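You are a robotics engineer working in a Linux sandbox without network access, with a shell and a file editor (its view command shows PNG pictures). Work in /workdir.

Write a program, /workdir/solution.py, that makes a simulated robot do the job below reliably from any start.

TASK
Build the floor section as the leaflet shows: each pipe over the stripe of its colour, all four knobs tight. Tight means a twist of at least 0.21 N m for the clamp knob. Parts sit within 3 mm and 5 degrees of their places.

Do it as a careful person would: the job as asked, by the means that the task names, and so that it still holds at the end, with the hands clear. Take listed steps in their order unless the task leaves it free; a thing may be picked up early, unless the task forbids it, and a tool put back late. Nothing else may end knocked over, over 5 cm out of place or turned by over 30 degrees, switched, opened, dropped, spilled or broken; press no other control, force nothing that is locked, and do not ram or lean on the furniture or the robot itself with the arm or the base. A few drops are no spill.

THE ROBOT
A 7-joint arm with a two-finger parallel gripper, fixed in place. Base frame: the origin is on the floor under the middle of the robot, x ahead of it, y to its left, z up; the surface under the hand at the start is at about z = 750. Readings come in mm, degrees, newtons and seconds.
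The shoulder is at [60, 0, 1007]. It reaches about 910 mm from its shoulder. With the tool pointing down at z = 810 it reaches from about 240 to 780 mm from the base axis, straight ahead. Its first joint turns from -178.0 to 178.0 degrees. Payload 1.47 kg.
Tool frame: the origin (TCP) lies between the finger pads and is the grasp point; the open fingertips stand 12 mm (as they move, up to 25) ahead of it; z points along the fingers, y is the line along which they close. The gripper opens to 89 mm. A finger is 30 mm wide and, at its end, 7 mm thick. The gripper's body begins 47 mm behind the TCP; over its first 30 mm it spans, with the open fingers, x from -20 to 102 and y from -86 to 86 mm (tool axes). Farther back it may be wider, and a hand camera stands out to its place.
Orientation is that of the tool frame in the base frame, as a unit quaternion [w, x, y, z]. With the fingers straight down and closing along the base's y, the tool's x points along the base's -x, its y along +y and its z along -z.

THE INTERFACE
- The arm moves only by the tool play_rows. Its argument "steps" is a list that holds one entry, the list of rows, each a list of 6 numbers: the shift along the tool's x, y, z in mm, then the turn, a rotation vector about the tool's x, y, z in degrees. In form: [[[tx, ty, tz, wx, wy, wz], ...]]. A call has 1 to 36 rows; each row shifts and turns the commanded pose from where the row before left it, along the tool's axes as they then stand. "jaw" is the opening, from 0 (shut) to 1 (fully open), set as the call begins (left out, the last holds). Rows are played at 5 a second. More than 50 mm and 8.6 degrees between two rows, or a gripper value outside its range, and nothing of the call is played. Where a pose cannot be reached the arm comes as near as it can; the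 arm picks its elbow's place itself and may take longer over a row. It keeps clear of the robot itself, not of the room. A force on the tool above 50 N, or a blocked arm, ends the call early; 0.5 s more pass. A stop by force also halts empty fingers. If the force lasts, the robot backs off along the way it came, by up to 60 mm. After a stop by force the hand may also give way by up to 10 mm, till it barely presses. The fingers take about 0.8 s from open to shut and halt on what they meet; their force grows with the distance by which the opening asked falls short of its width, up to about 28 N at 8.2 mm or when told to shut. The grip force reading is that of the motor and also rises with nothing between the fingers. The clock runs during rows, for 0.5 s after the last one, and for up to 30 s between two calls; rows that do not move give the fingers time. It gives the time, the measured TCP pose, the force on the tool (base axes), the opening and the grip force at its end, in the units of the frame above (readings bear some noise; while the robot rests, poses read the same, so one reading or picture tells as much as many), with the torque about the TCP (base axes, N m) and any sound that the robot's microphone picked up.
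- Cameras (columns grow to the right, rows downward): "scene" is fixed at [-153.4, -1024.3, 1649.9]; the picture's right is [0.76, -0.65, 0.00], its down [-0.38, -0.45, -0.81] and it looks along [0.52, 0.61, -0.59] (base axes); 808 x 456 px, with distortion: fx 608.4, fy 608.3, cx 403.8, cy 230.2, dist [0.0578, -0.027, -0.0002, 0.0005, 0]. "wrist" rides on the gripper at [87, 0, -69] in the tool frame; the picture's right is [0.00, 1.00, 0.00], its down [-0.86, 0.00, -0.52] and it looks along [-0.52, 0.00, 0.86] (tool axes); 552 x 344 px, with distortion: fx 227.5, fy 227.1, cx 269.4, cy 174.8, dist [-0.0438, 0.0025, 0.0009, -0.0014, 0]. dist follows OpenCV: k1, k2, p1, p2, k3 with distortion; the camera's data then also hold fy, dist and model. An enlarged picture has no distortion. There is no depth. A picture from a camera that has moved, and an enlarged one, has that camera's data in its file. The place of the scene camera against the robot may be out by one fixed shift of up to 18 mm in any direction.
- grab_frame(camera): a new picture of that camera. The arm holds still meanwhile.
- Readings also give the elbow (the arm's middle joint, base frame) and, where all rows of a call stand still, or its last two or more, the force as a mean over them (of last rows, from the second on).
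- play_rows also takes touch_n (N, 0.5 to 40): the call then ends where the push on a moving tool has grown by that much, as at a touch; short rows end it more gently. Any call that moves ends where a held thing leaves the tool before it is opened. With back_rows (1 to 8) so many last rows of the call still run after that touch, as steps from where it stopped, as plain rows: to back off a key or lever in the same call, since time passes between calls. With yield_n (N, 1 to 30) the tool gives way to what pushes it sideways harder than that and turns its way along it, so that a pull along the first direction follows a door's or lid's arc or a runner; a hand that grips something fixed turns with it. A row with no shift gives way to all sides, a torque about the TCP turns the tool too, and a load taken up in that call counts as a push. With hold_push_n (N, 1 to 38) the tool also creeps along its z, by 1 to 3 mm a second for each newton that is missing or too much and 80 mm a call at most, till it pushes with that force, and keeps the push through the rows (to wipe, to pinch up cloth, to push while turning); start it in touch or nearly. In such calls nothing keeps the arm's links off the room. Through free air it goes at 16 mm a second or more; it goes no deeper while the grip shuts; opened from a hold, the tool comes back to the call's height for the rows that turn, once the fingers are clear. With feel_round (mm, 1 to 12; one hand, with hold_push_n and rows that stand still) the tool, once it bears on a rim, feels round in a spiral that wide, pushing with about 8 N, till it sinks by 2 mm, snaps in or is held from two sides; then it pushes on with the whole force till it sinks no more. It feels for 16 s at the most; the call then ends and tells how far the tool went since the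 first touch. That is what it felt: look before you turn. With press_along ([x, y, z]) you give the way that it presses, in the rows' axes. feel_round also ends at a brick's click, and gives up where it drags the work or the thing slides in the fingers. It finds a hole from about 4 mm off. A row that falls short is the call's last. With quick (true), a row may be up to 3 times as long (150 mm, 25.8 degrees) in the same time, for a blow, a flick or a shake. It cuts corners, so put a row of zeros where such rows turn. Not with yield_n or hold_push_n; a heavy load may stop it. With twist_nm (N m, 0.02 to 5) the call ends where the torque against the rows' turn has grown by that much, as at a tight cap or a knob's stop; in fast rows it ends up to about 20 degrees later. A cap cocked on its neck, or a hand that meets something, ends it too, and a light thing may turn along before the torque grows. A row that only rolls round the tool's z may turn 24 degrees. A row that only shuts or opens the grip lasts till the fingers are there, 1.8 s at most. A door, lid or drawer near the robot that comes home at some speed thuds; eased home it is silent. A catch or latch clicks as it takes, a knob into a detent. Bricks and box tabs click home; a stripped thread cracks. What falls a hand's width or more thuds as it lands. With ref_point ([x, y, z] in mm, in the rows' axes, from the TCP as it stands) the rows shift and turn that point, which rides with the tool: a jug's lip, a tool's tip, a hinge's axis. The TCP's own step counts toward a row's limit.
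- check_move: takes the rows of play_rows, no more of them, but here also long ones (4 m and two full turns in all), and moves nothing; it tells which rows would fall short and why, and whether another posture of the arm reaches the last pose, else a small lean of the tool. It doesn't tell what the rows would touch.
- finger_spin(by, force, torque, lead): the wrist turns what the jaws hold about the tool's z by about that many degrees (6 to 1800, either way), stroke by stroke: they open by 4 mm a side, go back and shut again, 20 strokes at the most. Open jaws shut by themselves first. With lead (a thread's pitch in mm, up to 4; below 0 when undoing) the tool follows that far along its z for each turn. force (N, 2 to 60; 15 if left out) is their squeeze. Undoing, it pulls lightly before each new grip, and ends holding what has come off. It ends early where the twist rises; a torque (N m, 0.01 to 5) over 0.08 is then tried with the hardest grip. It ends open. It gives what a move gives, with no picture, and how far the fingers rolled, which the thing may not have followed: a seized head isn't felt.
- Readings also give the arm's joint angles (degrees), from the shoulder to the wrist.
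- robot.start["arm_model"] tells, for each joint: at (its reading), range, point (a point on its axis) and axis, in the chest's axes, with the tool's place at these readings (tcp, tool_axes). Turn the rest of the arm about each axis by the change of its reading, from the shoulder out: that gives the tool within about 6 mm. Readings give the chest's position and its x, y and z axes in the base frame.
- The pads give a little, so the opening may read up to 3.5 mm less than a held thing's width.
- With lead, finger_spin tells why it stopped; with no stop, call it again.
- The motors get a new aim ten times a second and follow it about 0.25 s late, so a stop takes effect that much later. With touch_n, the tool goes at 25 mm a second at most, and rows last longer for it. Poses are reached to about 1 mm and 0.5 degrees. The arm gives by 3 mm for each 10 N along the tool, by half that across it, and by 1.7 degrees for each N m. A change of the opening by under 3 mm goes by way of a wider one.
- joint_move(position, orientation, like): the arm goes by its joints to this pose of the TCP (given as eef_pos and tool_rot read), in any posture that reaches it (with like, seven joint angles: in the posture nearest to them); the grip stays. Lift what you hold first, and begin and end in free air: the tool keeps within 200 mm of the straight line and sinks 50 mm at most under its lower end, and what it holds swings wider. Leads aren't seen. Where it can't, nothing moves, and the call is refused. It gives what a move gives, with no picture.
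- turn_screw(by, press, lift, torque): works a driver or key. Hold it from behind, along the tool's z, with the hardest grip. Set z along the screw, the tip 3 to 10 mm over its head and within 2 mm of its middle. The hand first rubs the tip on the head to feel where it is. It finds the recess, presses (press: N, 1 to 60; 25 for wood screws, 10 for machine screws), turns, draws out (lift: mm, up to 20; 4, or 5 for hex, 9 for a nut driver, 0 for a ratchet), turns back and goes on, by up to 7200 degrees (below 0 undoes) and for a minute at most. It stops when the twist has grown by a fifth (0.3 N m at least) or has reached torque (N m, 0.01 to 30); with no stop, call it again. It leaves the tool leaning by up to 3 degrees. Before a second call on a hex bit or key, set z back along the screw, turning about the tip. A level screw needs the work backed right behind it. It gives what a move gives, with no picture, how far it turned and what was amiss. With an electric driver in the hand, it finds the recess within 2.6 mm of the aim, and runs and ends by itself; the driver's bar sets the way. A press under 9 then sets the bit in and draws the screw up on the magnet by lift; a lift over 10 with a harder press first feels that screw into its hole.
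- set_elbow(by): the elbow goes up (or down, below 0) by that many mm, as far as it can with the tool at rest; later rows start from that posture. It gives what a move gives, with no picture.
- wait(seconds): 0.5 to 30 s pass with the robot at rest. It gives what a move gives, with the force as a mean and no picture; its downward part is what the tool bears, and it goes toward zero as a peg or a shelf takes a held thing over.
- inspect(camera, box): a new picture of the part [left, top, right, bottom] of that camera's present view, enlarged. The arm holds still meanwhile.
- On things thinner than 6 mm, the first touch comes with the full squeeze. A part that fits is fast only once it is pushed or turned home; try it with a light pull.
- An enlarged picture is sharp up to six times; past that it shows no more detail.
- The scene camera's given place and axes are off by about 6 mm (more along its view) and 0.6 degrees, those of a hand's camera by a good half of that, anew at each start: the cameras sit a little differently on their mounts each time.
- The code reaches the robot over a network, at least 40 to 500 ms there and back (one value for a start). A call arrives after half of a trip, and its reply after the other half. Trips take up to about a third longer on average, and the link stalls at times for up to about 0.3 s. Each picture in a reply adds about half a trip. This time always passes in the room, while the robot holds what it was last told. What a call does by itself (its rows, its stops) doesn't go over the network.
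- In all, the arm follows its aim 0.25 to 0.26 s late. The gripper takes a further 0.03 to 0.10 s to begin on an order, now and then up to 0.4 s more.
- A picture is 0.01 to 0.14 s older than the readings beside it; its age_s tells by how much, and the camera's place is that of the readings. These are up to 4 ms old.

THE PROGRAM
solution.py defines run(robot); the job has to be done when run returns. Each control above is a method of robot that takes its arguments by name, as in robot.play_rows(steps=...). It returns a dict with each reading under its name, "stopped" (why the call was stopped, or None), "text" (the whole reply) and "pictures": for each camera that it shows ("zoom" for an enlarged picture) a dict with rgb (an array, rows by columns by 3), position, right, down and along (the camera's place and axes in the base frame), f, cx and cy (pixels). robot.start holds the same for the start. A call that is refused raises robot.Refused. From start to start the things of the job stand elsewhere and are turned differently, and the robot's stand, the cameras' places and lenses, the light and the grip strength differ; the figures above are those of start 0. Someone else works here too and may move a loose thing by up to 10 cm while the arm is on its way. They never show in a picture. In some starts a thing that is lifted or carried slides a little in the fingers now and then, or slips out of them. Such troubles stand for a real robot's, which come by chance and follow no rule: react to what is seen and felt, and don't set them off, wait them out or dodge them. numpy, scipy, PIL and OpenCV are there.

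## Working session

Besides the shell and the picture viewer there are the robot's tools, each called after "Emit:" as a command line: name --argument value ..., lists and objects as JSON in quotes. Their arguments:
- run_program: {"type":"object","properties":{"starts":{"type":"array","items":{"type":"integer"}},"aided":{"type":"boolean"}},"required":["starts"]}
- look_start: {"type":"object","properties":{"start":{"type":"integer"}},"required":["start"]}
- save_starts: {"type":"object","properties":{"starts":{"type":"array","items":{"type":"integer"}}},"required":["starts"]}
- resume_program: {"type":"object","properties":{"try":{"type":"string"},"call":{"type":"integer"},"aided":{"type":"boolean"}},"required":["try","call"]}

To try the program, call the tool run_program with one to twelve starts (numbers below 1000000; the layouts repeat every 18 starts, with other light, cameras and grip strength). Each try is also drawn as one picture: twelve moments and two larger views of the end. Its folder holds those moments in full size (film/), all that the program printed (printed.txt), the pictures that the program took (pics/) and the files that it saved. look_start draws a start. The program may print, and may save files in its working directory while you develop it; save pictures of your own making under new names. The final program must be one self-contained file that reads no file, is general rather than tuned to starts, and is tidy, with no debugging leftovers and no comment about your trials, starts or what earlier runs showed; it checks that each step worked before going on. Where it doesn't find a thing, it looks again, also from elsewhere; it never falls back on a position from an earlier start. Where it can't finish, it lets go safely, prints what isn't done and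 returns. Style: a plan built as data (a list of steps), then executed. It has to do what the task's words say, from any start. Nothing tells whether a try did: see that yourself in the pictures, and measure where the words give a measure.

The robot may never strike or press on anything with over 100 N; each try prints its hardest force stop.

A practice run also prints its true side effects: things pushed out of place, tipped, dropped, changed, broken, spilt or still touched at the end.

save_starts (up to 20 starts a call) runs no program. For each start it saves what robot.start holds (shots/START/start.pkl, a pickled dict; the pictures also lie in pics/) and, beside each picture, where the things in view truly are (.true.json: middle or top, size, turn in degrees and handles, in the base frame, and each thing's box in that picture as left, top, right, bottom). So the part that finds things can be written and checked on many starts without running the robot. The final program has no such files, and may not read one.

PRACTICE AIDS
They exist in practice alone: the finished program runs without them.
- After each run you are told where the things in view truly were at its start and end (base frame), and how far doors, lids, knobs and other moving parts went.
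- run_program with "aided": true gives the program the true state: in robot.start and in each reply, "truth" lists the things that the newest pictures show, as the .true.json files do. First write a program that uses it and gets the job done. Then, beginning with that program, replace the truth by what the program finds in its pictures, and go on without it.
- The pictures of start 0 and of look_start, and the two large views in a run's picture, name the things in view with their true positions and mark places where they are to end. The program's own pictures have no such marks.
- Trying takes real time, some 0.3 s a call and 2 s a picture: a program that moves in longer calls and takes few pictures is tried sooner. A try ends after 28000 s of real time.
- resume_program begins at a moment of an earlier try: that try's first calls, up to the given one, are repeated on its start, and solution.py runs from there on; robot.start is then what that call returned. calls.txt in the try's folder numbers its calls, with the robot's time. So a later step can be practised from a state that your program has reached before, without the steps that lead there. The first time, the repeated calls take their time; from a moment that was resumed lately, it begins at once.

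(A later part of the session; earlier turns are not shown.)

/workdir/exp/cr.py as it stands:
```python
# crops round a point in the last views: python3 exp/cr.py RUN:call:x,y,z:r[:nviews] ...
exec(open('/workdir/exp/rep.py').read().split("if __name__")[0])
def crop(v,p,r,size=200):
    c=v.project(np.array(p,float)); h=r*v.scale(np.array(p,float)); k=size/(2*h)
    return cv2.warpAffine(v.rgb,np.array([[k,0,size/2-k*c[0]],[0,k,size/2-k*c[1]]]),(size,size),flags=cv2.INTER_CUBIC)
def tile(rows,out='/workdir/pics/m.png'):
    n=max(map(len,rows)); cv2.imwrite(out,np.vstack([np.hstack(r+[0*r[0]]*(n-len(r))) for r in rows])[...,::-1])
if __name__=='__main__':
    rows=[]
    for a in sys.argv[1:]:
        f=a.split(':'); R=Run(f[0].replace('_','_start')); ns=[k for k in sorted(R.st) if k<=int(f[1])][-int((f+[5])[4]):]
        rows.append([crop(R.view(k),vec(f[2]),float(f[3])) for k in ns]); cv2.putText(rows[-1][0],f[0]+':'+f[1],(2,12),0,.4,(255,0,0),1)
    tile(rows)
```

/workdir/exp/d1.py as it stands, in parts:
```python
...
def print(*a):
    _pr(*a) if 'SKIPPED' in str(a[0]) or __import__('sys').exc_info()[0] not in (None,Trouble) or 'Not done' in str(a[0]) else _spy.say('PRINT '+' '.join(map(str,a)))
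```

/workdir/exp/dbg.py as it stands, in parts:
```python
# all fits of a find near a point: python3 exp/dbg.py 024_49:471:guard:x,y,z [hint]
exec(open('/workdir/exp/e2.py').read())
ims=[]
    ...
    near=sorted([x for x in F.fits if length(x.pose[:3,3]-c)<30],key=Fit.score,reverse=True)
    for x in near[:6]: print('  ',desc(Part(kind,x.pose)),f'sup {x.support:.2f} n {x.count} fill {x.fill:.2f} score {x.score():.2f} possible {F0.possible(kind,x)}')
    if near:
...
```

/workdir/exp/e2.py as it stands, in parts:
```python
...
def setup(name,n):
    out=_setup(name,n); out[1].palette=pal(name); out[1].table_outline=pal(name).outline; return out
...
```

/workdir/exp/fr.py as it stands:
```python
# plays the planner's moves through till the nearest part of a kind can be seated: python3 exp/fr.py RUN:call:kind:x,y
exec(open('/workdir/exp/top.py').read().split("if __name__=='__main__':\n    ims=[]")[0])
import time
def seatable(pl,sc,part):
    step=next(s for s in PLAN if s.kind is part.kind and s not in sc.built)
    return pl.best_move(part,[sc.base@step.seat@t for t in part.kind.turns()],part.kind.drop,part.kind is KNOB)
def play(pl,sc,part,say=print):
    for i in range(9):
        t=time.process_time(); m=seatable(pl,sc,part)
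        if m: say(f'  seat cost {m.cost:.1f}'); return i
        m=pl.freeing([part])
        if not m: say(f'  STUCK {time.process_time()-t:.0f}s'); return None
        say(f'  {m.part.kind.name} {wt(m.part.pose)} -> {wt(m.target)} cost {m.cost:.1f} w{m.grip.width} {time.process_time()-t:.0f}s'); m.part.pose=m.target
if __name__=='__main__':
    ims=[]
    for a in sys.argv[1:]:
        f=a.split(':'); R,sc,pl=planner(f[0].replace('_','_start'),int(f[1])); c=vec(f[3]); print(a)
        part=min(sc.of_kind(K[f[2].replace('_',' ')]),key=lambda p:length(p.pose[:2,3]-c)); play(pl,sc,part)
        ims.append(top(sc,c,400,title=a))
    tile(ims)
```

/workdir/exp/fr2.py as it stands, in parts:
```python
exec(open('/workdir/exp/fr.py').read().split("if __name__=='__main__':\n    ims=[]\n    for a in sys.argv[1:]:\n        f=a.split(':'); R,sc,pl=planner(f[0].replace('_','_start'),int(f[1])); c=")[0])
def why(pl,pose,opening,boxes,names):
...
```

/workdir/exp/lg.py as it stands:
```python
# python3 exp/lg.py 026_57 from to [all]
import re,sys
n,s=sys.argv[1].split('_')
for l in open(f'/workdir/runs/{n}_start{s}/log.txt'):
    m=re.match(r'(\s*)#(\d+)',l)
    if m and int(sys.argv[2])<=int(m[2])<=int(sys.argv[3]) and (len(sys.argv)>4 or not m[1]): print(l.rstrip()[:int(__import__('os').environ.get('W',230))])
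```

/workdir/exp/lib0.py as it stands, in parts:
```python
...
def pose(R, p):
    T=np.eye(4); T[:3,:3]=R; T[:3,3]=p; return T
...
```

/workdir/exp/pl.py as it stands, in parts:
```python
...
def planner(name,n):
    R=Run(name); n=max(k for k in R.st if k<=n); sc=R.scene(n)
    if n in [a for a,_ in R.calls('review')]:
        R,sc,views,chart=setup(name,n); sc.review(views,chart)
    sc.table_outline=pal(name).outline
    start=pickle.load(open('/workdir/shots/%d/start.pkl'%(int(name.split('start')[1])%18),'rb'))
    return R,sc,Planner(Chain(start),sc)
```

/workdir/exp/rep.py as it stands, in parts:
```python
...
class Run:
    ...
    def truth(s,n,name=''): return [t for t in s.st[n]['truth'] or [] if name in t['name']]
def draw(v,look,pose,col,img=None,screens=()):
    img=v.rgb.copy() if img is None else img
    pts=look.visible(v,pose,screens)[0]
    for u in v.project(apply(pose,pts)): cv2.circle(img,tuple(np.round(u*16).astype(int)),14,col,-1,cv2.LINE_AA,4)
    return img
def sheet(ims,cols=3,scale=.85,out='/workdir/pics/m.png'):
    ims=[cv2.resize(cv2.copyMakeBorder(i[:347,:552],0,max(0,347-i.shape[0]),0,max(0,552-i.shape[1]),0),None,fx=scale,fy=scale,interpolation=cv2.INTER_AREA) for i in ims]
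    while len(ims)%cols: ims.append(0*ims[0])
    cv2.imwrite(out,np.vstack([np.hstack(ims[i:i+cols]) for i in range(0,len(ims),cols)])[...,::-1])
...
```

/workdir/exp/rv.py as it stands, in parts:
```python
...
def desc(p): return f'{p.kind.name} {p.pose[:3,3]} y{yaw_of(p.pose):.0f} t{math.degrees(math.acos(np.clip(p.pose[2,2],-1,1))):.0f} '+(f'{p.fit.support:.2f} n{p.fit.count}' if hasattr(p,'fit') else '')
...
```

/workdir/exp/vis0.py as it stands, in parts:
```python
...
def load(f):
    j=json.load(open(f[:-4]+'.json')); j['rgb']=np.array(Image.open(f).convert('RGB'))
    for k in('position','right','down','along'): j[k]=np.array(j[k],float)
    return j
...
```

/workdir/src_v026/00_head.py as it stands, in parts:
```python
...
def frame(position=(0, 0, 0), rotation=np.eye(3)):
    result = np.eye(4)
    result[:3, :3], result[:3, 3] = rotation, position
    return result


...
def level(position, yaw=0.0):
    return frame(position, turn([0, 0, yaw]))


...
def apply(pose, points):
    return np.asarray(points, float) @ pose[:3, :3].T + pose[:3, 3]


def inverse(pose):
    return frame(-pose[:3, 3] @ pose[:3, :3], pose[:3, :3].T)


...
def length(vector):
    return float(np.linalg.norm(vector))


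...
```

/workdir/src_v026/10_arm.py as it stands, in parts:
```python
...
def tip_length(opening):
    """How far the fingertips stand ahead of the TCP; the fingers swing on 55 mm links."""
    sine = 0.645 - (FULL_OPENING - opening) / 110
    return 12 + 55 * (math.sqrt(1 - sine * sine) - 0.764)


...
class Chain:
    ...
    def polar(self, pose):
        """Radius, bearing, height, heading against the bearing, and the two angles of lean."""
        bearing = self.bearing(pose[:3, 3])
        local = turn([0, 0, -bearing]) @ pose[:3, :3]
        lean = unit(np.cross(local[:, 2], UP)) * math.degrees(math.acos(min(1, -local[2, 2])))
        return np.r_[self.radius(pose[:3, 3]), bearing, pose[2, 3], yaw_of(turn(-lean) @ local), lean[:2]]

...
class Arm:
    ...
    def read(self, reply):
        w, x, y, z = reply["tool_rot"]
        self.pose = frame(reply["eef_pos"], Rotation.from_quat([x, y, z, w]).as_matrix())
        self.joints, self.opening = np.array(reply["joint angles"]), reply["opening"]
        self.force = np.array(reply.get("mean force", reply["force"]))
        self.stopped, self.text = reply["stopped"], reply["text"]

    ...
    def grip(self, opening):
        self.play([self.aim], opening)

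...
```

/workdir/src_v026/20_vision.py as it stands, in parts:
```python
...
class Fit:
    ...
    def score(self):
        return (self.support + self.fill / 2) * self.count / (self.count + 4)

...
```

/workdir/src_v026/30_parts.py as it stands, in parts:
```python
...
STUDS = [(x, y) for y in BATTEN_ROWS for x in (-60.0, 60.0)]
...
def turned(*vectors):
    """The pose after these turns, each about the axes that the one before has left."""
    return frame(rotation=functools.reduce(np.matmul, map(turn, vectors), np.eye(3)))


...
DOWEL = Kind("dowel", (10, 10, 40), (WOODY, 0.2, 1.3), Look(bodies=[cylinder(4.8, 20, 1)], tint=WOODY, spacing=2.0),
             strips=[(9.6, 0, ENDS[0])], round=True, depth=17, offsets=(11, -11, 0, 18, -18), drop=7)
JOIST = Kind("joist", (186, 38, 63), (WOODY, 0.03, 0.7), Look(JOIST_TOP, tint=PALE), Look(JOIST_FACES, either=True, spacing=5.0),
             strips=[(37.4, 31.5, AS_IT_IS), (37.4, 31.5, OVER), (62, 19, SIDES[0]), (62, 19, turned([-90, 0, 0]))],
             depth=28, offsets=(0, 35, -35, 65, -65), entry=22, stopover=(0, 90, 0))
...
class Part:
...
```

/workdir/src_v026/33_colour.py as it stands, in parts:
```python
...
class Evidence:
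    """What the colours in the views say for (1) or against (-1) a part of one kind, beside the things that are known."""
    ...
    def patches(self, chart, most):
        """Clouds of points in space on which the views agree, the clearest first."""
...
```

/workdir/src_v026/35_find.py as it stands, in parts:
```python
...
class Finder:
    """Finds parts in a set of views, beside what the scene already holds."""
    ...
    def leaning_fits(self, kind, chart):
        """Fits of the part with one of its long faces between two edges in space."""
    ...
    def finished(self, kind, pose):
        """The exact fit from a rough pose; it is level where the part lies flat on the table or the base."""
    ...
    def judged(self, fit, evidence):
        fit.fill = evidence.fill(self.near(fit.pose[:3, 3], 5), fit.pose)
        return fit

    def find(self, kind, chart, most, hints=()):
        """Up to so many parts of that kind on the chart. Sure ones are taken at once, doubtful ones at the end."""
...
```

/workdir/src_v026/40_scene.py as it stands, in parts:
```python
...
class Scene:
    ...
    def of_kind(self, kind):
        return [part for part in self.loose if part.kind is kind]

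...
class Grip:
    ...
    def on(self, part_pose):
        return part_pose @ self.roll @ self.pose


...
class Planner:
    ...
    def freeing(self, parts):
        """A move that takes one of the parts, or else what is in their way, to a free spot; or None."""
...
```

View /workdir/pics/m.png

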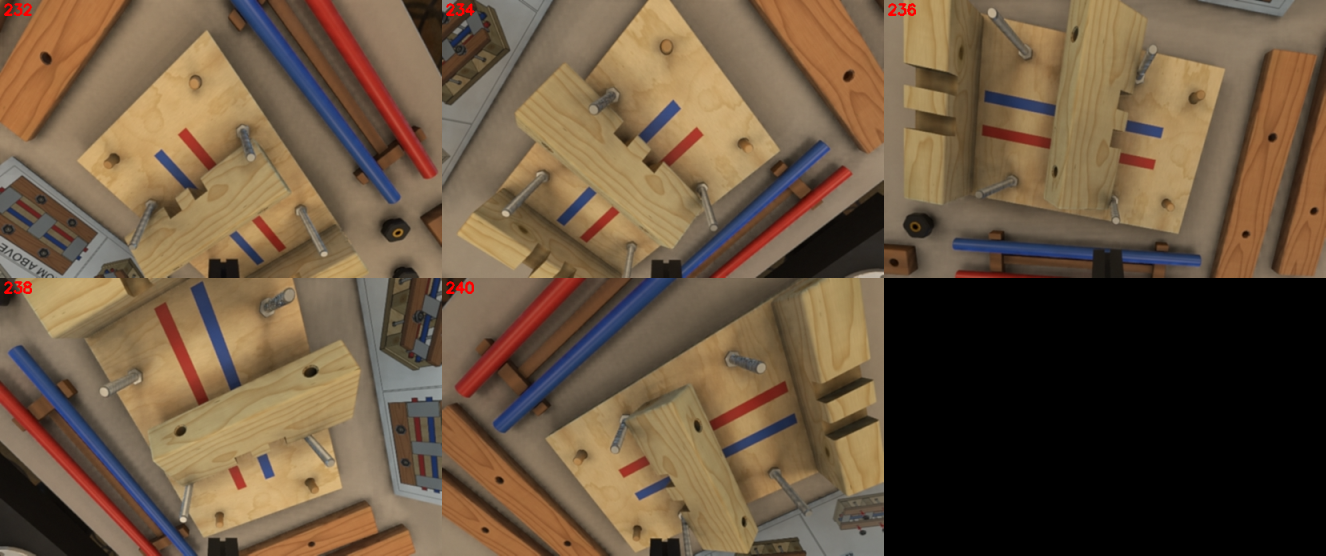

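```bash
cd /workdir; cat exp/e2.py; OMP_NUM_THREADS=1 python3 exp/dbg.py 026_66:240:joist:512,47,809
```

```text
exec(open('/workdir/exp/rv.py').read().split("if __name__=='__main__':\n    ims")[0])
import os
@functools.cache
def pal(name):
    f=f'/workdir/data/pal2_{name}.pkl'
    if os.path.exists(f):
        P=Palette(); P.outline,sh=pickle.load(open(f,'rb')); P.shares={K.get(k,k):v for k,v in sh.items()}; return P
    R=Run(name); n0=R.calls('take_stock')[0][0]; sc=R.scene(min(k for k in R.st if k>n0))
    sc.learn([R.view(k,err=R.st[n0]['err']) for k in sorted(R.st) if k<=n0]); P=sc.palette; P.outline=sc.table_outline
    pickle.dump((P.outline,{getattr(k,'name',k):v.astype(np.float32) for k,v in P.shares.items()}),open(f,'wb')); return P
def tilt(P): return math.degrees(math.acos(np.clip(P[2,2],-1,1)))
_setup=setup
def setup(name,n):
    out=_setup(name,n); out[1].palette=pal(name); out[1].table_outline=pal(name).outline; return out
def right(kind,P,t):
    if not t: return False
    d=length(P[:3,3]-t[0]); dt=abs(tilt(P)-t[1])
    if kind in (DOWEL,BATTEN): dt=min(dt,abs(180-tilt(P)-t[1]))
    return d<(5 if kind is not DOWEL else 4) and (dt<14 or 'pipe' in kind.name)
026_66:240:joist:512,47,809 found [] truth [([510.0, 193.0, 807.0], 0), ([512.0, 47.0, 809.0], 126), ([592.0, 436.0, 781.0], 0)] hints 0
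```

```bash
cd /workdir; cat > exp/t1.py <<'EOF'
exec(open('/workdir/exp/e2.py').read())
R,sc,views,chart=setup('026_start66',240); kind=JOIST; c=np.array([512,47,809.])
F=Finder(views,sc); ev=Evidence(views,sc,kind)
for cl in ev.patches(chart,3): print('patch',cl.mean(axis=0),cl.std(axis=0))
ps=F.find(kind,chart,1)
for x in sorted(F.fits,key=Fit.score,reverse=True)[:8]: print('  ',desc(Part(kind,x.pose)),f'sup {x.support:.2f} n {x.count} fill {x.fill:.2f} score {x.score():.2f}')
F=Finder(views,sc)
best=None
for yaw in (83,-97):
  for ax in ([126,0,0],[-126,0,0]):
    for dy in (0,90):
      P=level(c,yaw+dy)@turned(ax); f=F.judged(F.finished(kind,P),ev); print(yaw+dy,ax,desc(Part(kind,f.pose)),f.support,f.count,f.fill)
      if best is None or f.support>best.support: best=f
ims=[]
for v in views:
    m=cv2.resize(ev.maps[v][...,0],v.rgb.shape[1::-1]); im=v.rgb.copy().astype(float); im[...,1]+=m.clip(0)*120; im[...,0]+=(-m).clip(0)*120
    ims.append(draw(v,kind.all_round,best.pose,(0,0,255),im.clip(0,255).astype(np.uint8),F.screens))
sheet(ims,3,.8)
print(len(F.leaning_fits(kind,chart)), sorted([(round(f.support,2),f.pose[:3,3].round().tolist()) for f in F.leaning_fits(kind,chart)],reverse=True)[:5])
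EOF
OMP_NUM_THREADS=1 python3 exp/t1.py
```

```text
patch [598.4  39.7 791.9] [11.1 15.9 24.7]
   joist [610.   25.7 838.6] y127 t90  sup 0.22 n 318 fill 0.25 score 0.34
   joist [622.5  28.  855.3] y-19 t80  sup 0.22 n 218 fill 0.21 score 0.31
   joist [617.4  18.8 828. ] y117 t108  sup 0.17 n 287 fill 0.24 score 0.29
   joist [613.8  25.  841.9] y123 t87  sup 0.20 n 337 fill 0.17 score 0.28
   joist [623.   29.5 854.2] y-20 t101  sup 0.24 n 221 fill 0.03 score 0.24
   joist [618.1  18.2 828. ] y117 t73  sup 0.21 n 288 fill 0.06 score 0.24
   joist [317.9  40.3 755. ] y90 t164  sup 0.59 n 471 fill -0.86 score 0.16
   joist [318.7  63.8 756.6] y-90 t165  sup 0.59 n 393 fill -0.87 score 0.15
83 [126, 0, 0] joist [511.6  48.5 811.2] y83 t126  0.15081967213114755 915 -0.22552591822076815
173 [126, 0, 0] joist [513.7  46.4 807.7] y173 t125  0.2852112676056338 852 0.05866487026427462
83 [-126, 0, 0] joist [513.4  47.9 809.8] y83 t130  0.14357682619647355 794 -0.2441222095434865
173 [-126, 0, 0] joist [512.1  46.7 808.5] y173 t126  0.5827900912646675 767 0.07928626718656737
-97 [126, 0, 0] joist [513.4  47.9 809.8] y-97 t130  0.14483627204030228 794 -0.22319191814085668
-7 [126, 0, 0] joist [512.1  46.7 808.5] y-7 t126  0.5814863102998696 767 0.0659036177642927
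-97 [-126, 0, 0] joist [511.6  48.5 811.2] y-97 t126  0.14972677595628414 915 -0.26709640935725326
-7 [-126, 0, 0] joist [513.8  46.4 807.7] y-7 t125  0.28689492325855964 847 0.05096632626371036
100 [(0.64, [480.0, -99.0, 745.0]), (0.63, [472.0, -100.0, 746.0]), (0.56, [321.0, 64.0, 758.0]), (0.55, [479.0, -100.0, 746.0]), (0.55, [479.0, -100.0, 745.0])]
```

View /workdir/pics/m.png

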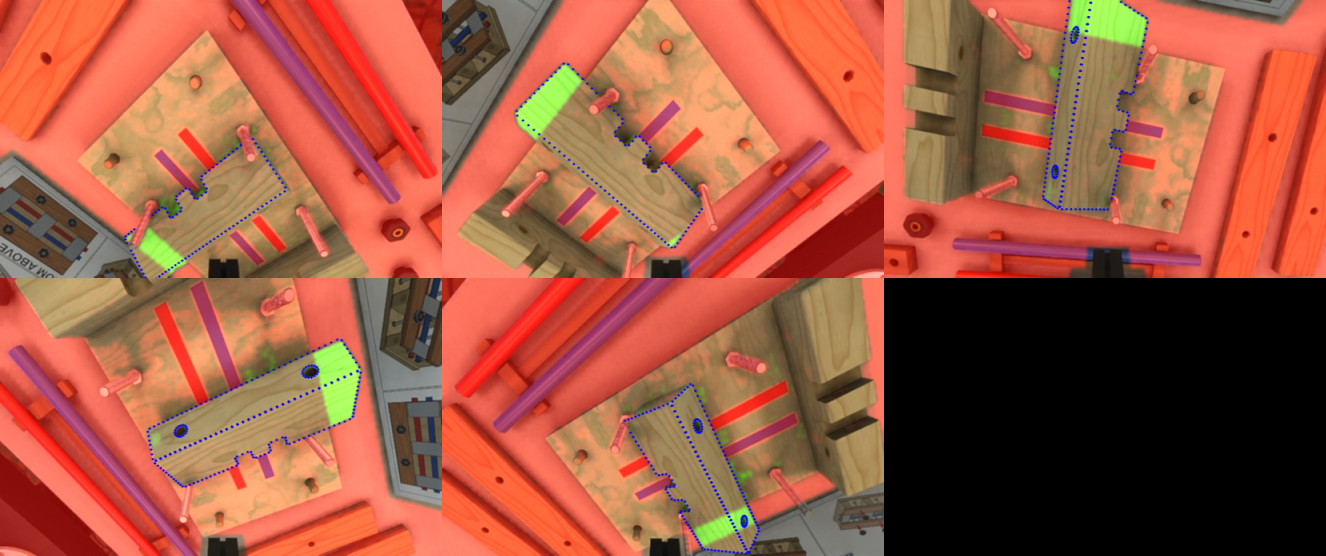

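```bash
cd /workdir; cat exp/mkset.py exp/e3.py; (OMP_NUM_THREADS=1 python3 exp/mkset.py 021 023 024 026 | tail -3)
```

```text
# builds the set of searches for a lost part: python3 exp/mkset.py 021 022 ... > data/set.pkl
exec(open('/workdir/exp/rv.py').read().split("if __name__=='__main__':\n    ims")[0])
out=[]
for d in sorted(sum([glob.glob(f'/workdir/runs/{a}_*') for a in sys.argv[1:]],[])):
    name=d.split('/')[-1]; R=Run(name); ks=sorted(R.st); seen=[]
    takes=[0]+[n for n,_ in R.calls('take') ]+[10**6]
    for n,r in R.calls('review'):
        m=re.match(r'(\d+) views at \[(.*?)\] r(\d+)',r); nv=int(m[1]); c=vec(m[2]); rad=float(m[3])
        if nv>5 or n not in R.st or n<takes[1]: continue
        sc=R.scene(n); a=max(t for t in takes if t<=n); b=min(t for t in takes if t>n)
        T={}
        for k in sorted((k for k in ks if a+8<k<b-3),key=lambda k:-abs(k-n)):
            for t in R.st[k]['truth'] or []: T[t['name']+str(np.round(np.array(t['centre'])/8))]=t
        known=sc.loose+[Part(p.kind,sc.base@p.pose) for p in sc.built.values()]
        for kind in KIT:
            if sc.missing(kind)<=0: continue
            ts=[t for t in T.values() if t['name'].endswith(kind.name) and not any(p.kind is kind and length(p.pose[:3,3]-t['centre'])<9 for p in known)]
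            ts=[t for t in ts if (np.abs(np.array(t['centre'][:2])-c)<rad).all()]
            t=ts[-1] if ts else None
            key=(kind.name,t and tuple(np.round(np.array(t['centre'])/8)),rad>200, bool(t) and length(np.array(t['centre'][:2])-c)<60)
            if seen.count(key)>=(1 if t else 2): continue
            seen.append(key); out.append((name,n,kind.name,t and (t['centre'],t['tilt'],t['yaw'])))
pickle.dump(out,open('/workdir/data/set.pkl','wb'))
import collections; print(len(out),collections.Counter((k,bool(t)) for _,_,k,t in out))
exec(open('/workdir/exp/e2.py').read())
from multiprocessing import Pool
S=pickle.load(open('/workdir/data/set.pkl','rb'))
S=[s for s in S if s[0][:3]==os.environ.get("RUN",s[0][:3])]
S=[s for s in S if not ('pipe' in s[2] and s[0][-2:] in('22','27','25','35') and s[1]>480 and s[0][:3]=='021')]
if len(sys.argv)>1: S=[s for s in S if any(a in (s[2][:3],f'{s[0][-2:]}:{s[1]}') for a in sys.argv[1:])]
def job(s):
    name,n,k,t=s; kind=K[k]; R,sc,views,chart=setup(name,n); t0=time.time()
    F=Finder(views,sc); ps=F.find(kind,chart,1); F0=Finder(views,sc)
    good=max([f for f in F.fits if right(kind,f.pose,t)],key=Fit.score,default=None)
    f=lambda r:'-' if r is None else f'{r.support:.2f}/{r.fill:.2f}'+('' if F0.possible(kind,r) else '!')
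    ok=bool(ps) and right(kind,ps[0].pose,t)
    if ok or (not ps and not t) or (not t and ps[0].fit.support>.85 and ps[0].fit.fill>.4): return None,time.time()-t0
    return f"{k[:3]} {name[:3]}_{name[-2:]}:{n} {'t%d'%t[1] if t else 'none'} +{f(good)} "+(f"GOT {f(ps[0].fit)} {ps[0].pose[:3,3].round()} t{tilt(ps[0].pose):.0f} d{length(ps[0].pose[:3,3]-t[0]) if t else -1:.0f}" if ps else 'nothing'),time.time()-t0
res=Pool(2).map(job,sorted(S,key=lambda s:(s[2],s[0],s[1])),1)
print('\n'.join(r for r,_ in res if r)); print(len(res),sum(r is None for r,_ in res),np.mean([t for _,t in res]))
505 Counter({('dowel', True): 131, ('guard', True): 97, ('knob', False): 70, ('joist', True): 57, ('red pipe', True): 30, ('blue pipe', True): 29, ('dowel', False): 25, ('guard', False): 21, ('batten', True): 12, ('batten', False): 11, ('joist', False): 9, ('blue pipe', False): 7, ('red pipe', False): 6})
```

```bash
cd /workdir; W=300 python3 exp/lg.py 026_55 118 202 | grep -v track_base; W=300 python3 exp/lg.py 026_55 308 350 | grep -v track_base
```

```text
#118 t216 take dowel at [216.9 127.5 770.   -0.   -0.   88.3] cost 2.8 held [  1.8  -0.   28.1 179.3   0.  -15.8] TRUE-est [ 0.1 -0.5  0. ] tilt 0
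#122 t225 DROPPED dowel from [430.9 -75.7 912.1]
#122 t225 PRINT fit dowel 3: harness: the held thing left the tool
#133 t244 review 5 views at [466.7 -30.7] r248 4s GONE [] UNBUILT [] NEW dowel [413.7 -93.7 780.8] y138 t90 0.93 TRUE-est [-0.7 -0.3  0.2] tilt 90 MISSING []
#143 t263 review 5 views at [413.7 -93.7] r165 1s GONE [] UNBUILT [] NEW dowel [413.8 -93.5 780.8] y-42 t90 0.94 TRUE-est [-0.8 -0.5  0.2] tilt 90 MISSING []
#145 t268 aim_at dowel sup 0.98 n 49
#161 t294 review 5 views at [413.3 -93.8] r248 13s GONE [('knob', [203.0, 58.0, 760.0])] UNBUILT [] NEW knob [202.6  58.4 760. ] y-9 t0 0.74 | dowel [413.7 -93.5 780.8] y-42 t90 0.81 TRUE-est [-0.7 -0.5  0.2] tilt 90 MISSING []
#173 t325 review 5 views at [413.7 -93.5] r165 7s GONE [] UNBUILT [] NEW dowel [413.7 -93.7 780.8] y-42 t90 0.83 TRUE-est [-0.7 -0.3  0.2] tilt 90 MISSING []
#173 t325 PRINT fit dowel 3: the hand touched something 31 mm above the grip
#175 t335 aim_at dowel sup 0.98 n 49
#189 t358 review 5 views at [413.3 -93.7] r248 13s GONE [('knob', [203.0, 58.0, 760.0])] UNBUILT [] NEW knob [202.4  58.6 760. ] y39 t0 0.73 | dowel [413.7 -93.5 780.8] y-42 t90 0.72 TRUE-est [-0.7 -0.5  0.2] tilt 90 MISSING []
#201 t390 review 5 views at [413.7 -93.5] r165 6s GONE [] UNBUILT [] NEW dowel [413.7 -93.7 780.8] y-42 t90 0.74 TRUE-est [-0.7 -0.3  0.2] tilt 90 MISSING []
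#201 t390 PRINT fit dowel 3: the hand touched something 27 mm above the grip
#310 t618 DROPPED dowel from [560.7 -68.3 912. ]
#310 t618 PRINT fit dowel 4: harness: the held thing left the tool
#321 t636 review 5 views at [566.1 -89. ] r248 7s GONE [] UNBUILT [] NEW dowel [559.1 -63.5 796. ] y-173 t0 0.90 TRUE-est [-0.1 -0.5  0. ] tilt 0 | dowel [ 403.5 -104.7  765.7] y-38 t2 0.86 TRUE-est [ 9.5 10.7 15.3] tilt 90 MISSING []
#331 t659 review 5 views at [559.1 -63.5] r248 6s GONE [] UNBUILT [] NEW dowel [559.1 -63.4 796. ] y84 t0 0.86 TRUE-est [-0.1 -0.6  0. ] tilt 0 MISSING []
#331 t659 PRINT fit dowel 4: the hand can't get at the part
#333 t669 aim_at dowel sup 0.50 n 22
#348 t695 review 5 views at [ 403.2 -104.9] r248 8s GONE [('knob', [202.0, 59.0, 760.0])] UNBUILT [] NEW knob [202.6  58.6 760. ] y101 t0 0.74 MISSING ['dowel']
#348 t695 PRINT fit dowel 4: the hand touched something 7 mm above the grip
```

```bash
cd /workdir; W=200 python3 exp/lg.py 026_55 143 150 all;  W=200 python3 exp/lg.py 026_55 174 180 all; python3 exp/cr.py 026_55:143:413,-94,781:70 026_55:173:413,-94,781:70; diff -rq src src_v026
```

```text
#143 t263 review 5 views at [413.7 -93.7] r165 1s GONE [] UNBUILT [] NEW dowel [413.8 -93.5 780.8] y-42 t90 0.94 TRUE-est [-0.8 -0.5  0.2] tilt 90 MISSING []
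   #144 t268 play_rows 8 {} [450.2, -52.5, 918.5] F[0.8, -0.3, 0.8] op0.0 g22.7
#145 t268 aim_at dowel sup 0.98 n 49
   #146 t269 joint_move  {} [450.2, -53.4, 918.2] F[-0.2, 0.2, 0.4] op0.0 g22.6
   #147 t272 play_rows 9 {'jaw': 0.2696629213483146} [402.9, -106.3, 917.9] F[0.6, 0.0, 0.1] op24.1 g0.1
   #148 t273 play_rows 3 {} [403.5, -106.3, 844.3] F[-0.1, 0.9, -0.1] op24.1 g0.1
   #149 t275 play_rows 12 {'touch_n': 4.0} [402.5, -106.4, 834.0] F[0.5, 1.2, 0.6] op24.1 g0.1 ['stopped in row 6: TOUCH']
   #150 t277 play_rows 6 {} [402.5, -105.4, 918.0] F[0.3, -0.5, 0.4] op24.1 g0.1
   #174 t335 play_rows 8 {} [449.6, -53.3, 917.6] F[0.3, -0.2, -0.4] op24.1 g0.0
#175 t335 aim_at dowel sup 0.98 n 49
   #176 t337 play_rows 9 {'jaw': 0.2696629213483146} [401.3, -104.9, 918.8] F[0.6, 0.8, -0.2] op24.1 g0.0
   #177 t339 play_rows 3 {} [401.6, -105.3, 845.2] F[-0.3, 0.5, -0.7] op24.1 g0.0
   #178 t341 play_rows 12 {'touch_n': 4.0} [403.0, -104.2, 830.8] F[-0.2, 2.4, 0.7] op23.5 g0.1 ['stopped in row 7: TOUCH']
   #179 t342 play_rows 6 {} [402.7, -105.6, 918.8] F[0.1, 0.1, -0.4] op24.3 g0.0
   #180 t345 play_rows 9 {} [394.2, -101.9, 1025.1] F[0.8, 0.0, 0.0] op24.3 g0.0
```

View /workdir/pics/m.png

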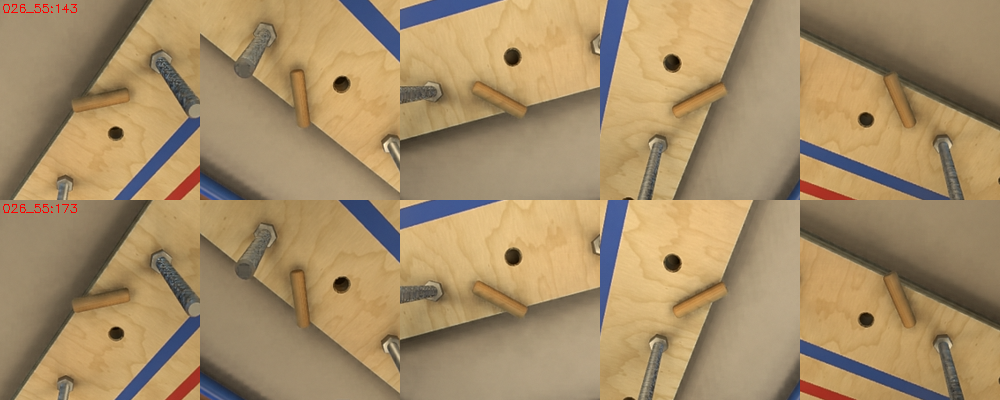

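```bash
cd /workdir; cat > exp/t1.py <<'EOF'
exec(open('/workdir/exp/fr.py').read().split("if __name__=='__main__':\n    ims=[]\n    for a in sys.argv[1:]:\n        f=a.split(':'); R,sc,pl=planner(f[0].replace('_','_start'),int(f[1])); c=")[0])
for n,at in ((145,[402.5,-106.4,834]),(175,[403,-104.2,830.8])):
    R,sc,pl=planner('026_start55',n)
    part=min(sc.of_kind(DOWEL),key=lambda p:length(p.pose[:2,3]-[413,-94]))
    mv=seatable(pl,sc,part) or pl.freeing([part])
    g=mv.grip.on(part.pose); print(mv.cost,g[:3,3],pl.chain.polar(g),g[:3,:3].round(2).tolist(),mv.grip.opening,tip_length(24))
    T=frame(at,g[:3,:3])
    for x,y in STUDS: print('stud top in tool',apply(inverse(T)@sc.base,[x,y,91]))
    print([(p.kind.name,p.pose[:3,3].round().tolist()) for p in sc.loose if length(p.pose[:2,3]-at[:2])<150])
    print([(t['name'],t['centre']) for t in R.truth(n) if length(np.array(t['centre'][:2])-at[:2])<150])
EOF
OMP_NUM_THREADS=1 python3 exp/t1.py;  W=200 python3 exp/lg.py 026_55 202 260 all | grep -B3 "TOUCH"
```

```text
13.137002765641563 [ 403.1 -105.3  803.5] [ 359.   -17.1  803.5 -115.    27.2  -12.7] [[-0.58, -0.74, 0.34], [-0.64, 0.67, 0.37], [-0.5, 0.0, -0.87]] 24 24.89948083330723
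stud top in tool [  7.5 -63.9 -42.4]
stud top in tool [-69.4  16.9   2. ]
stud top in tool [ -71.8 -164.5    3.4]
stud top in tool [-148.6  -83.7   47.8]
[('blue pipe', [297.0, -95.0, 767.0]), ('knob', [350.0, 34.0, 760.0]), ('dowel', [414.0, -93.0, 781.0])]
[('floor section base', [499.0, -110.0, 808.0]), ('fluted dowel', [413.0, -94.0, 781.0]), ('fluted dowel', [439.0, -235.0, 778.0]), ('blue pipe', [296.0, -95.0, 766.0])]
19.139117187432753 [ 403.  -105.5  803.5] [ 359.   -17.1  803.5 -115.    27.2  -12.7] [[-0.58, -0.74, 0.34], [-0.64, 0.67, 0.37], [-0.5, -0.0, -0.87]] 24 24.89948083330723
stud top in tool [  7.8 -65.  -46.3]
stud top in tool [-69.1  15.7  -1.9]
stud top in tool [ -71.5 -165.6   -0.5]
stud top in tool [-148.4  -84.9   43.9]
[('blue pipe', [296.0, -94.0, 767.0]), ('knob', [350.0, 33.0, 760.0]), ('dowel', [414.0, -94.0, 781.0])]
[('floor section base', [499.0, -110.0, 808.0]), ('fluted dowel', [413.0, -94.0, 781.0]), ('fluted dowel', [439.0, -235.0, 778.0]), ('blue pipe', [296.0, -95.0, 766.0])]
#203 t398 aim_at dowel sup 0.96 n 49
   #204 t401 play_rows 9 {'jaw': 0.2696629213483146} [403.4, -105.9, 917.2] F[0.2, 0.2, -0.5] op24.3 g0.1
   #205 t402 play_rows 3 {} [402.5, -104.2, 844.5] F[-0.4, -0.7, 0.0] op24.3 g0.0
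   #206 t404 play_rows 12 {'touch_n': 4.0} [402.3, -105.1, 832.6] F[-0.4, 0.7, 1.0] op24.3 g0.1 ['stopped in row 7: TOUCH']
--
#231 t461 aim_at dowel sup 0.98 n 49
   #232 t463 play_rows 9 {'jaw': 0.2696629213483146} [401.1, -105.7, 918.6] F[0.3, 0.7, 0.9] op24.3 g0.1
   #233 t464 play_rows 3 {} [402.1, -106.6, 845.4] F[-0.2, 0.5, -0.7] op24.3 g0.1
   #234 t466 play_rows 12 {'touch_n': 4.0} [403.1, -105.2, 831.8] F[-0.1, 0.9, 1.0] op24.3 g0.0 ['stopped in row 7: TOUCH']
```

```bash
cd /workdir; W=260 python3 exp/lg.py 026_58 499 572 | grep review; W=260 python3 exp/lg.py 026_54 921 996 | grep review; python3 exp/cr.py 026_58:531:426,149,838:70 026_58:561:426,149,838:70 026_54:943:680,-110,760:90 
```

```text
#511 t1045 review 5 views at [466.1 134.4] r248 21s GONE [] UNBUILT [] NEW knob [426.3 149.5 838.4] y-136 t1 0.76 MISSING []
#521 t1086 review 5 views at [426.3 149.5] r165 16s GONE [] UNBUILT [] NEW knob [426.1 149.2 838.2] y-74 t2 0.87 MISSING []
#531 t1123 review 5 views at [426.1 149.2] r248 22s GONE [] UNBUILT [] NEW knob [426.  149.2 838.7] y-13 t2 0.68 MISSING []
#541 t1164 review 5 views at [426.  149.2] r165 17s GONE [] UNBUILT [] NEW knob [426.3 149.3 838.3] y46 t2 0.76 MISSING []
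#551 t1202 review 5 views at [426.3 149.3] r247 20s GONE [] UNBUILT [] NEW knob [426.1 149.1 838.1] y46 t2 0.62 MISSING []
#561 t1242 review 5 views at [426.1 149.1] r165 19s GONE [] UNBUILT [] NEW knob [426.1 149.2 838.2] y47 t2 0.66 MISSING []
#571 t1282 review 5 views at [426.1 149.2] r247 17s GONE [] UNBUILT [] NEW  MISSING ['knob']
#932 t2086 review 5 views at [ 598.6 -102.7] r248 11s GONE [] UNBUILT [] NEW knob [685.3 -94.  760.2] y2 t0 0.90 MISSING []
#943 t2119 review 5 views at [685.3 -94. ] r248 21s GONE [] UNBUILT [] NEW knob [684.9 -94.1 760.2] y-117 t0 0.82 MISSING []
#953 t2160 review 5 views at [684.9 -94.1] r248 20s GONE [] UNBUILT [] NEW knob [684.8 -94.  760.2] y3 t0 0.71 MISSING []
#965 t2203 review 5 views at [684.8 -94. ] r165 18s GONE [] UNBUILT [] NEW knob [684.9 -93.6 760.2] y5 t0 0.74 MISSING []
#975 t2241 review 5 views at [684.9 -93.6] r248 14s GONE [] UNBUILT [] NEW knob [684.8 -94.  760.2] y-116 t0 0.60 MISSING []
#985 t2273 review 5 views at [684.8 -94. ] r165 16s GONE [] UNBUILT [] NEW knob [684.9 -94.  760.2] y125 t0 0.58 MISSING []
#995 t2309 review 5 views at [684.9 -94. ] r248 16s GONE [] UNBUILT [] NEW  MISSING ['knob']
```

View /workdir/pics/m.png

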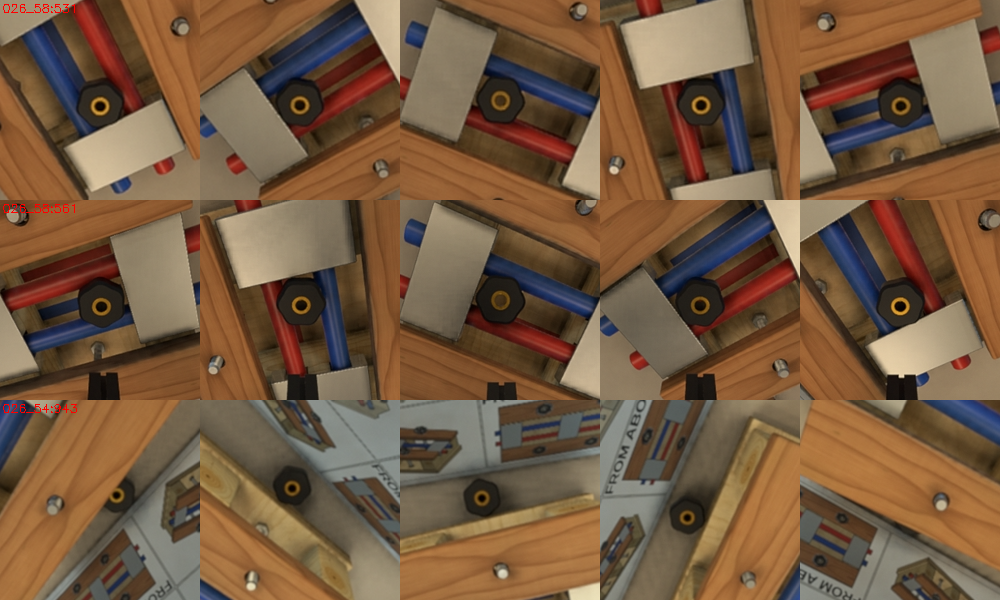

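```bash
cd /workdir; W=260 python3 exp/lg.py 026_68 403 470 | grep -E "review|DROP|seat_fit"; python3 - <<'EOF'
import pickle,collections
st=pickle.load(open('runs/026_start68/state.pkl','rb'))
c=collections.Counter()
for k in sorted(st):
    if k>405:
        for t in st[k]['truth'] or []:
            if 'guard' in t['name']: c[(tuple(t['centre']),t['tilt'],t['yaw'])]+=1
print(c)
EOF
python3 exp/rep.py 026_start68 3 0.8 408 410 412 414 416
```

```text
#405 t670 DROPPED guard from [ 461.1 -194.8  901.3]
#416 t689 seat_fit red pipe 1 views 5 sup 0.91 n 393 d [-15.6  -0.4   0.1]
#416 t689 seat_fit blue pipe 1 views 5 sup 0.89 n 450 d [ 9.1  0.7 -0.1]
#416 t689 seat_fit guard 1 views 5 sup 0.81 n 209 d [ 0.6 -0.5  0.1]
#416 t689 review 5 views at [ 484.7 -104.3] r247 21s GONE [] UNBUILT ['red pipe 1', 'blue pipe 1'] NEW guard [ 466.1 -226.3  769.1] y-3 t150 0.86 TRUE-est [-0.1  0.3 -0.1] tilt 149 | red pipe [458.9 -34.7 830.1] y-91 t0 -1.00 TRUE-est [ 0.1  0.7 -0.1] tilt 0 |
#426 t725 review 5 views at [ 466.1 -226.3] r165 18s GONE [('batten', [381.0, -262.0, 759.0])] UNBUILT [] NEW batten [ 380.4 -262.   759.1] y177 t0 0.72 TRUE-est [ 0.6  0.  -0.1] tilt 0 MISSING ['guard']
#436 t759 review 5 views at [ 278.1 -446.3] r247 17s GONE [] UNBUILT [] NEW  MISSING ['guard']
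#450 t801 seat_fit red pipe 1 views 1 sup 1.00 n 90 d [-2.9 -0.  -0.1]
#462 t818 seat_fit red pipe 1 views 1 sup 1.00 n 91 d [-1.2 -0.1 -0.1]
Counter({((466.0, -226.0, 769.0), 149, 87.0): 368, ((480.0, 74.0, 832.0), 0, 89.0): 368, ((477.0, -51.0, 832.0), 0, 90.0): 341, ((554.0, -531.0, 759.0), 0, 1.0): 25, ((478.0, -49.0, 901.0), 0, 89.0): 2})
```

View /workdir/pics/m.png

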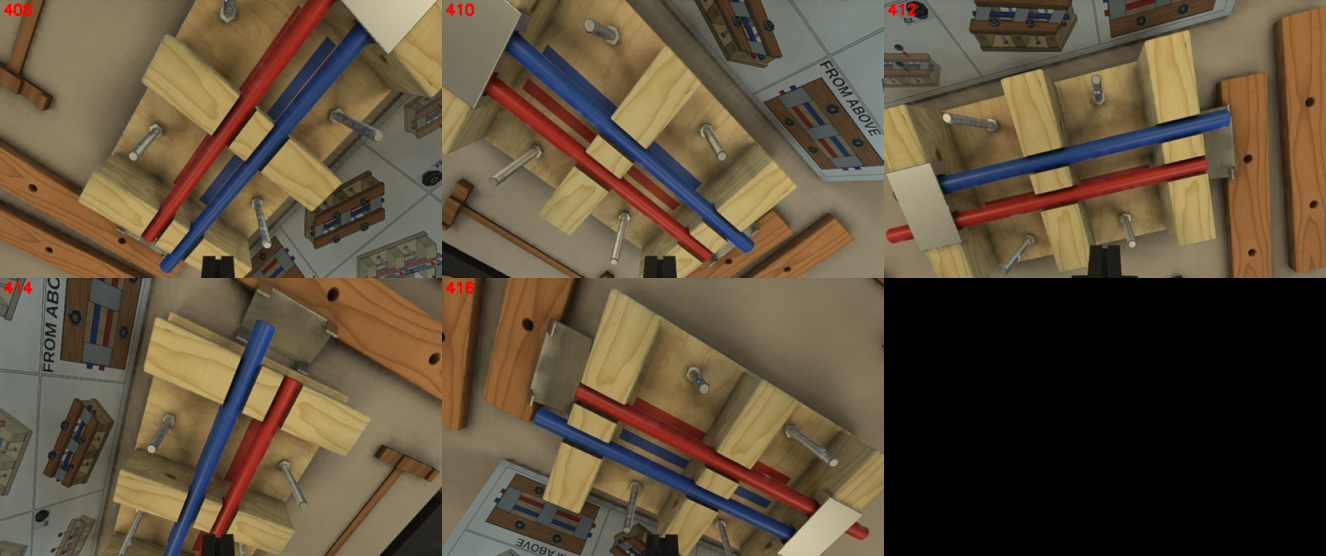

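```bash
cd /workdir; grep -n "review" runs/026_start68/log.txt | sed -n '6,16p' | cut -c1-120; OMP_NUM_THREADS=1 python3 exp/dbg.py 026_68:426:guard:466,-226,769
```

```text
450:#426 t725 review 5 views at [ 466.1 -226.3] r165 18s GONE [('batten', [381.0, -262.0, 759.0])] UNBUILT [] NEW batten
456:#436 t759 review 5 views at [ 278.1 -446.3] r247 17s GONE [] UNBUILT [] NEW  MISSING ['guard']
534:#507 t890 review 5 views at [478.1  39.3] r210 17s GONE [] UNBUILT [] NEW  MISSING ['guard']
540:#517 t923 review 5 views at [ 475.8 -140.6] r210 22s GONE [('batten', [381.0, -262.0, 759.0])] UNBUILT [] NEW batten
566:#554 t998 review 16 views at [515.  -40.4] r365 74s GONE [('batten', [381.0, -262.0, 759.0])] UNBUILT [] NEW batten 
574:#566 t1048 review 5 views at [172.5 328.4] r165 12s GONE [] UNBUILT [] NEW  MISSING ['guard']
582:#577 t1078 review 5 views at [479.4 124.5] r180 13s GONE [] UNBUILT [] NEW  MISSING ['guard']
588:#587 t1106 review 5 views at [476.9 -50.5] r180 15s GONE [] UNBUILT [] NEW  MISSING ['guard']
598:#597 t1137 review 5 views at [ 474.7 -225.6] r180 18s GONE [('batten', [381.0, -262.0, 759.0])] UNBUILT [] NEW batte
604:#607 t1170 review 5 views at [ 595.1 -227.7] r165 12s GONE [] UNBUILT [] NEW guard [ 640.3 -161.5  895. ] y81 t33 0.
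612:#619 t1200 review 5 views at [ 640.3 -161.5] r165 13s GONE [] UNBUILT [] NEW  MISSING ['guard']
026_68:426:guard:466,-226,769 found [] truth [([466.0, -226.0, 769.0], 149), ([480.0, 74.0, 832.0], 0), ([554.0, -531.0, 759.0], 0)] hints 0
   guard [ 465.7 -234.2  755.2] y-3 t29  sup 0.75 n 311 fill -0.12 score 0.68 possible False
   guard [ 465.7 -234.2  755.2] y-3 t29  sup 0.75 n 311 fill -0.12 score 0.68 possible False
   guard [ 465.7 -234.2  755.2] y-3 t29  sup 0.74 n 311 fill -0.12 score 0.67 possible False
   guard [ 466.1 -226.   770. ] y-3 t151  sup 0.75 n 461 fill -0.15 score 0.66 possible True
   guard [ 466.1 -226.   770. ] y-3 t151  sup 0.74 n 461 fill -0.15 score 0.66 possible True
   guard [ 466.1 -226.   770. ] y-3 t151  sup 0.74 n 461 fill -0.15 score 0.66 possible True
```

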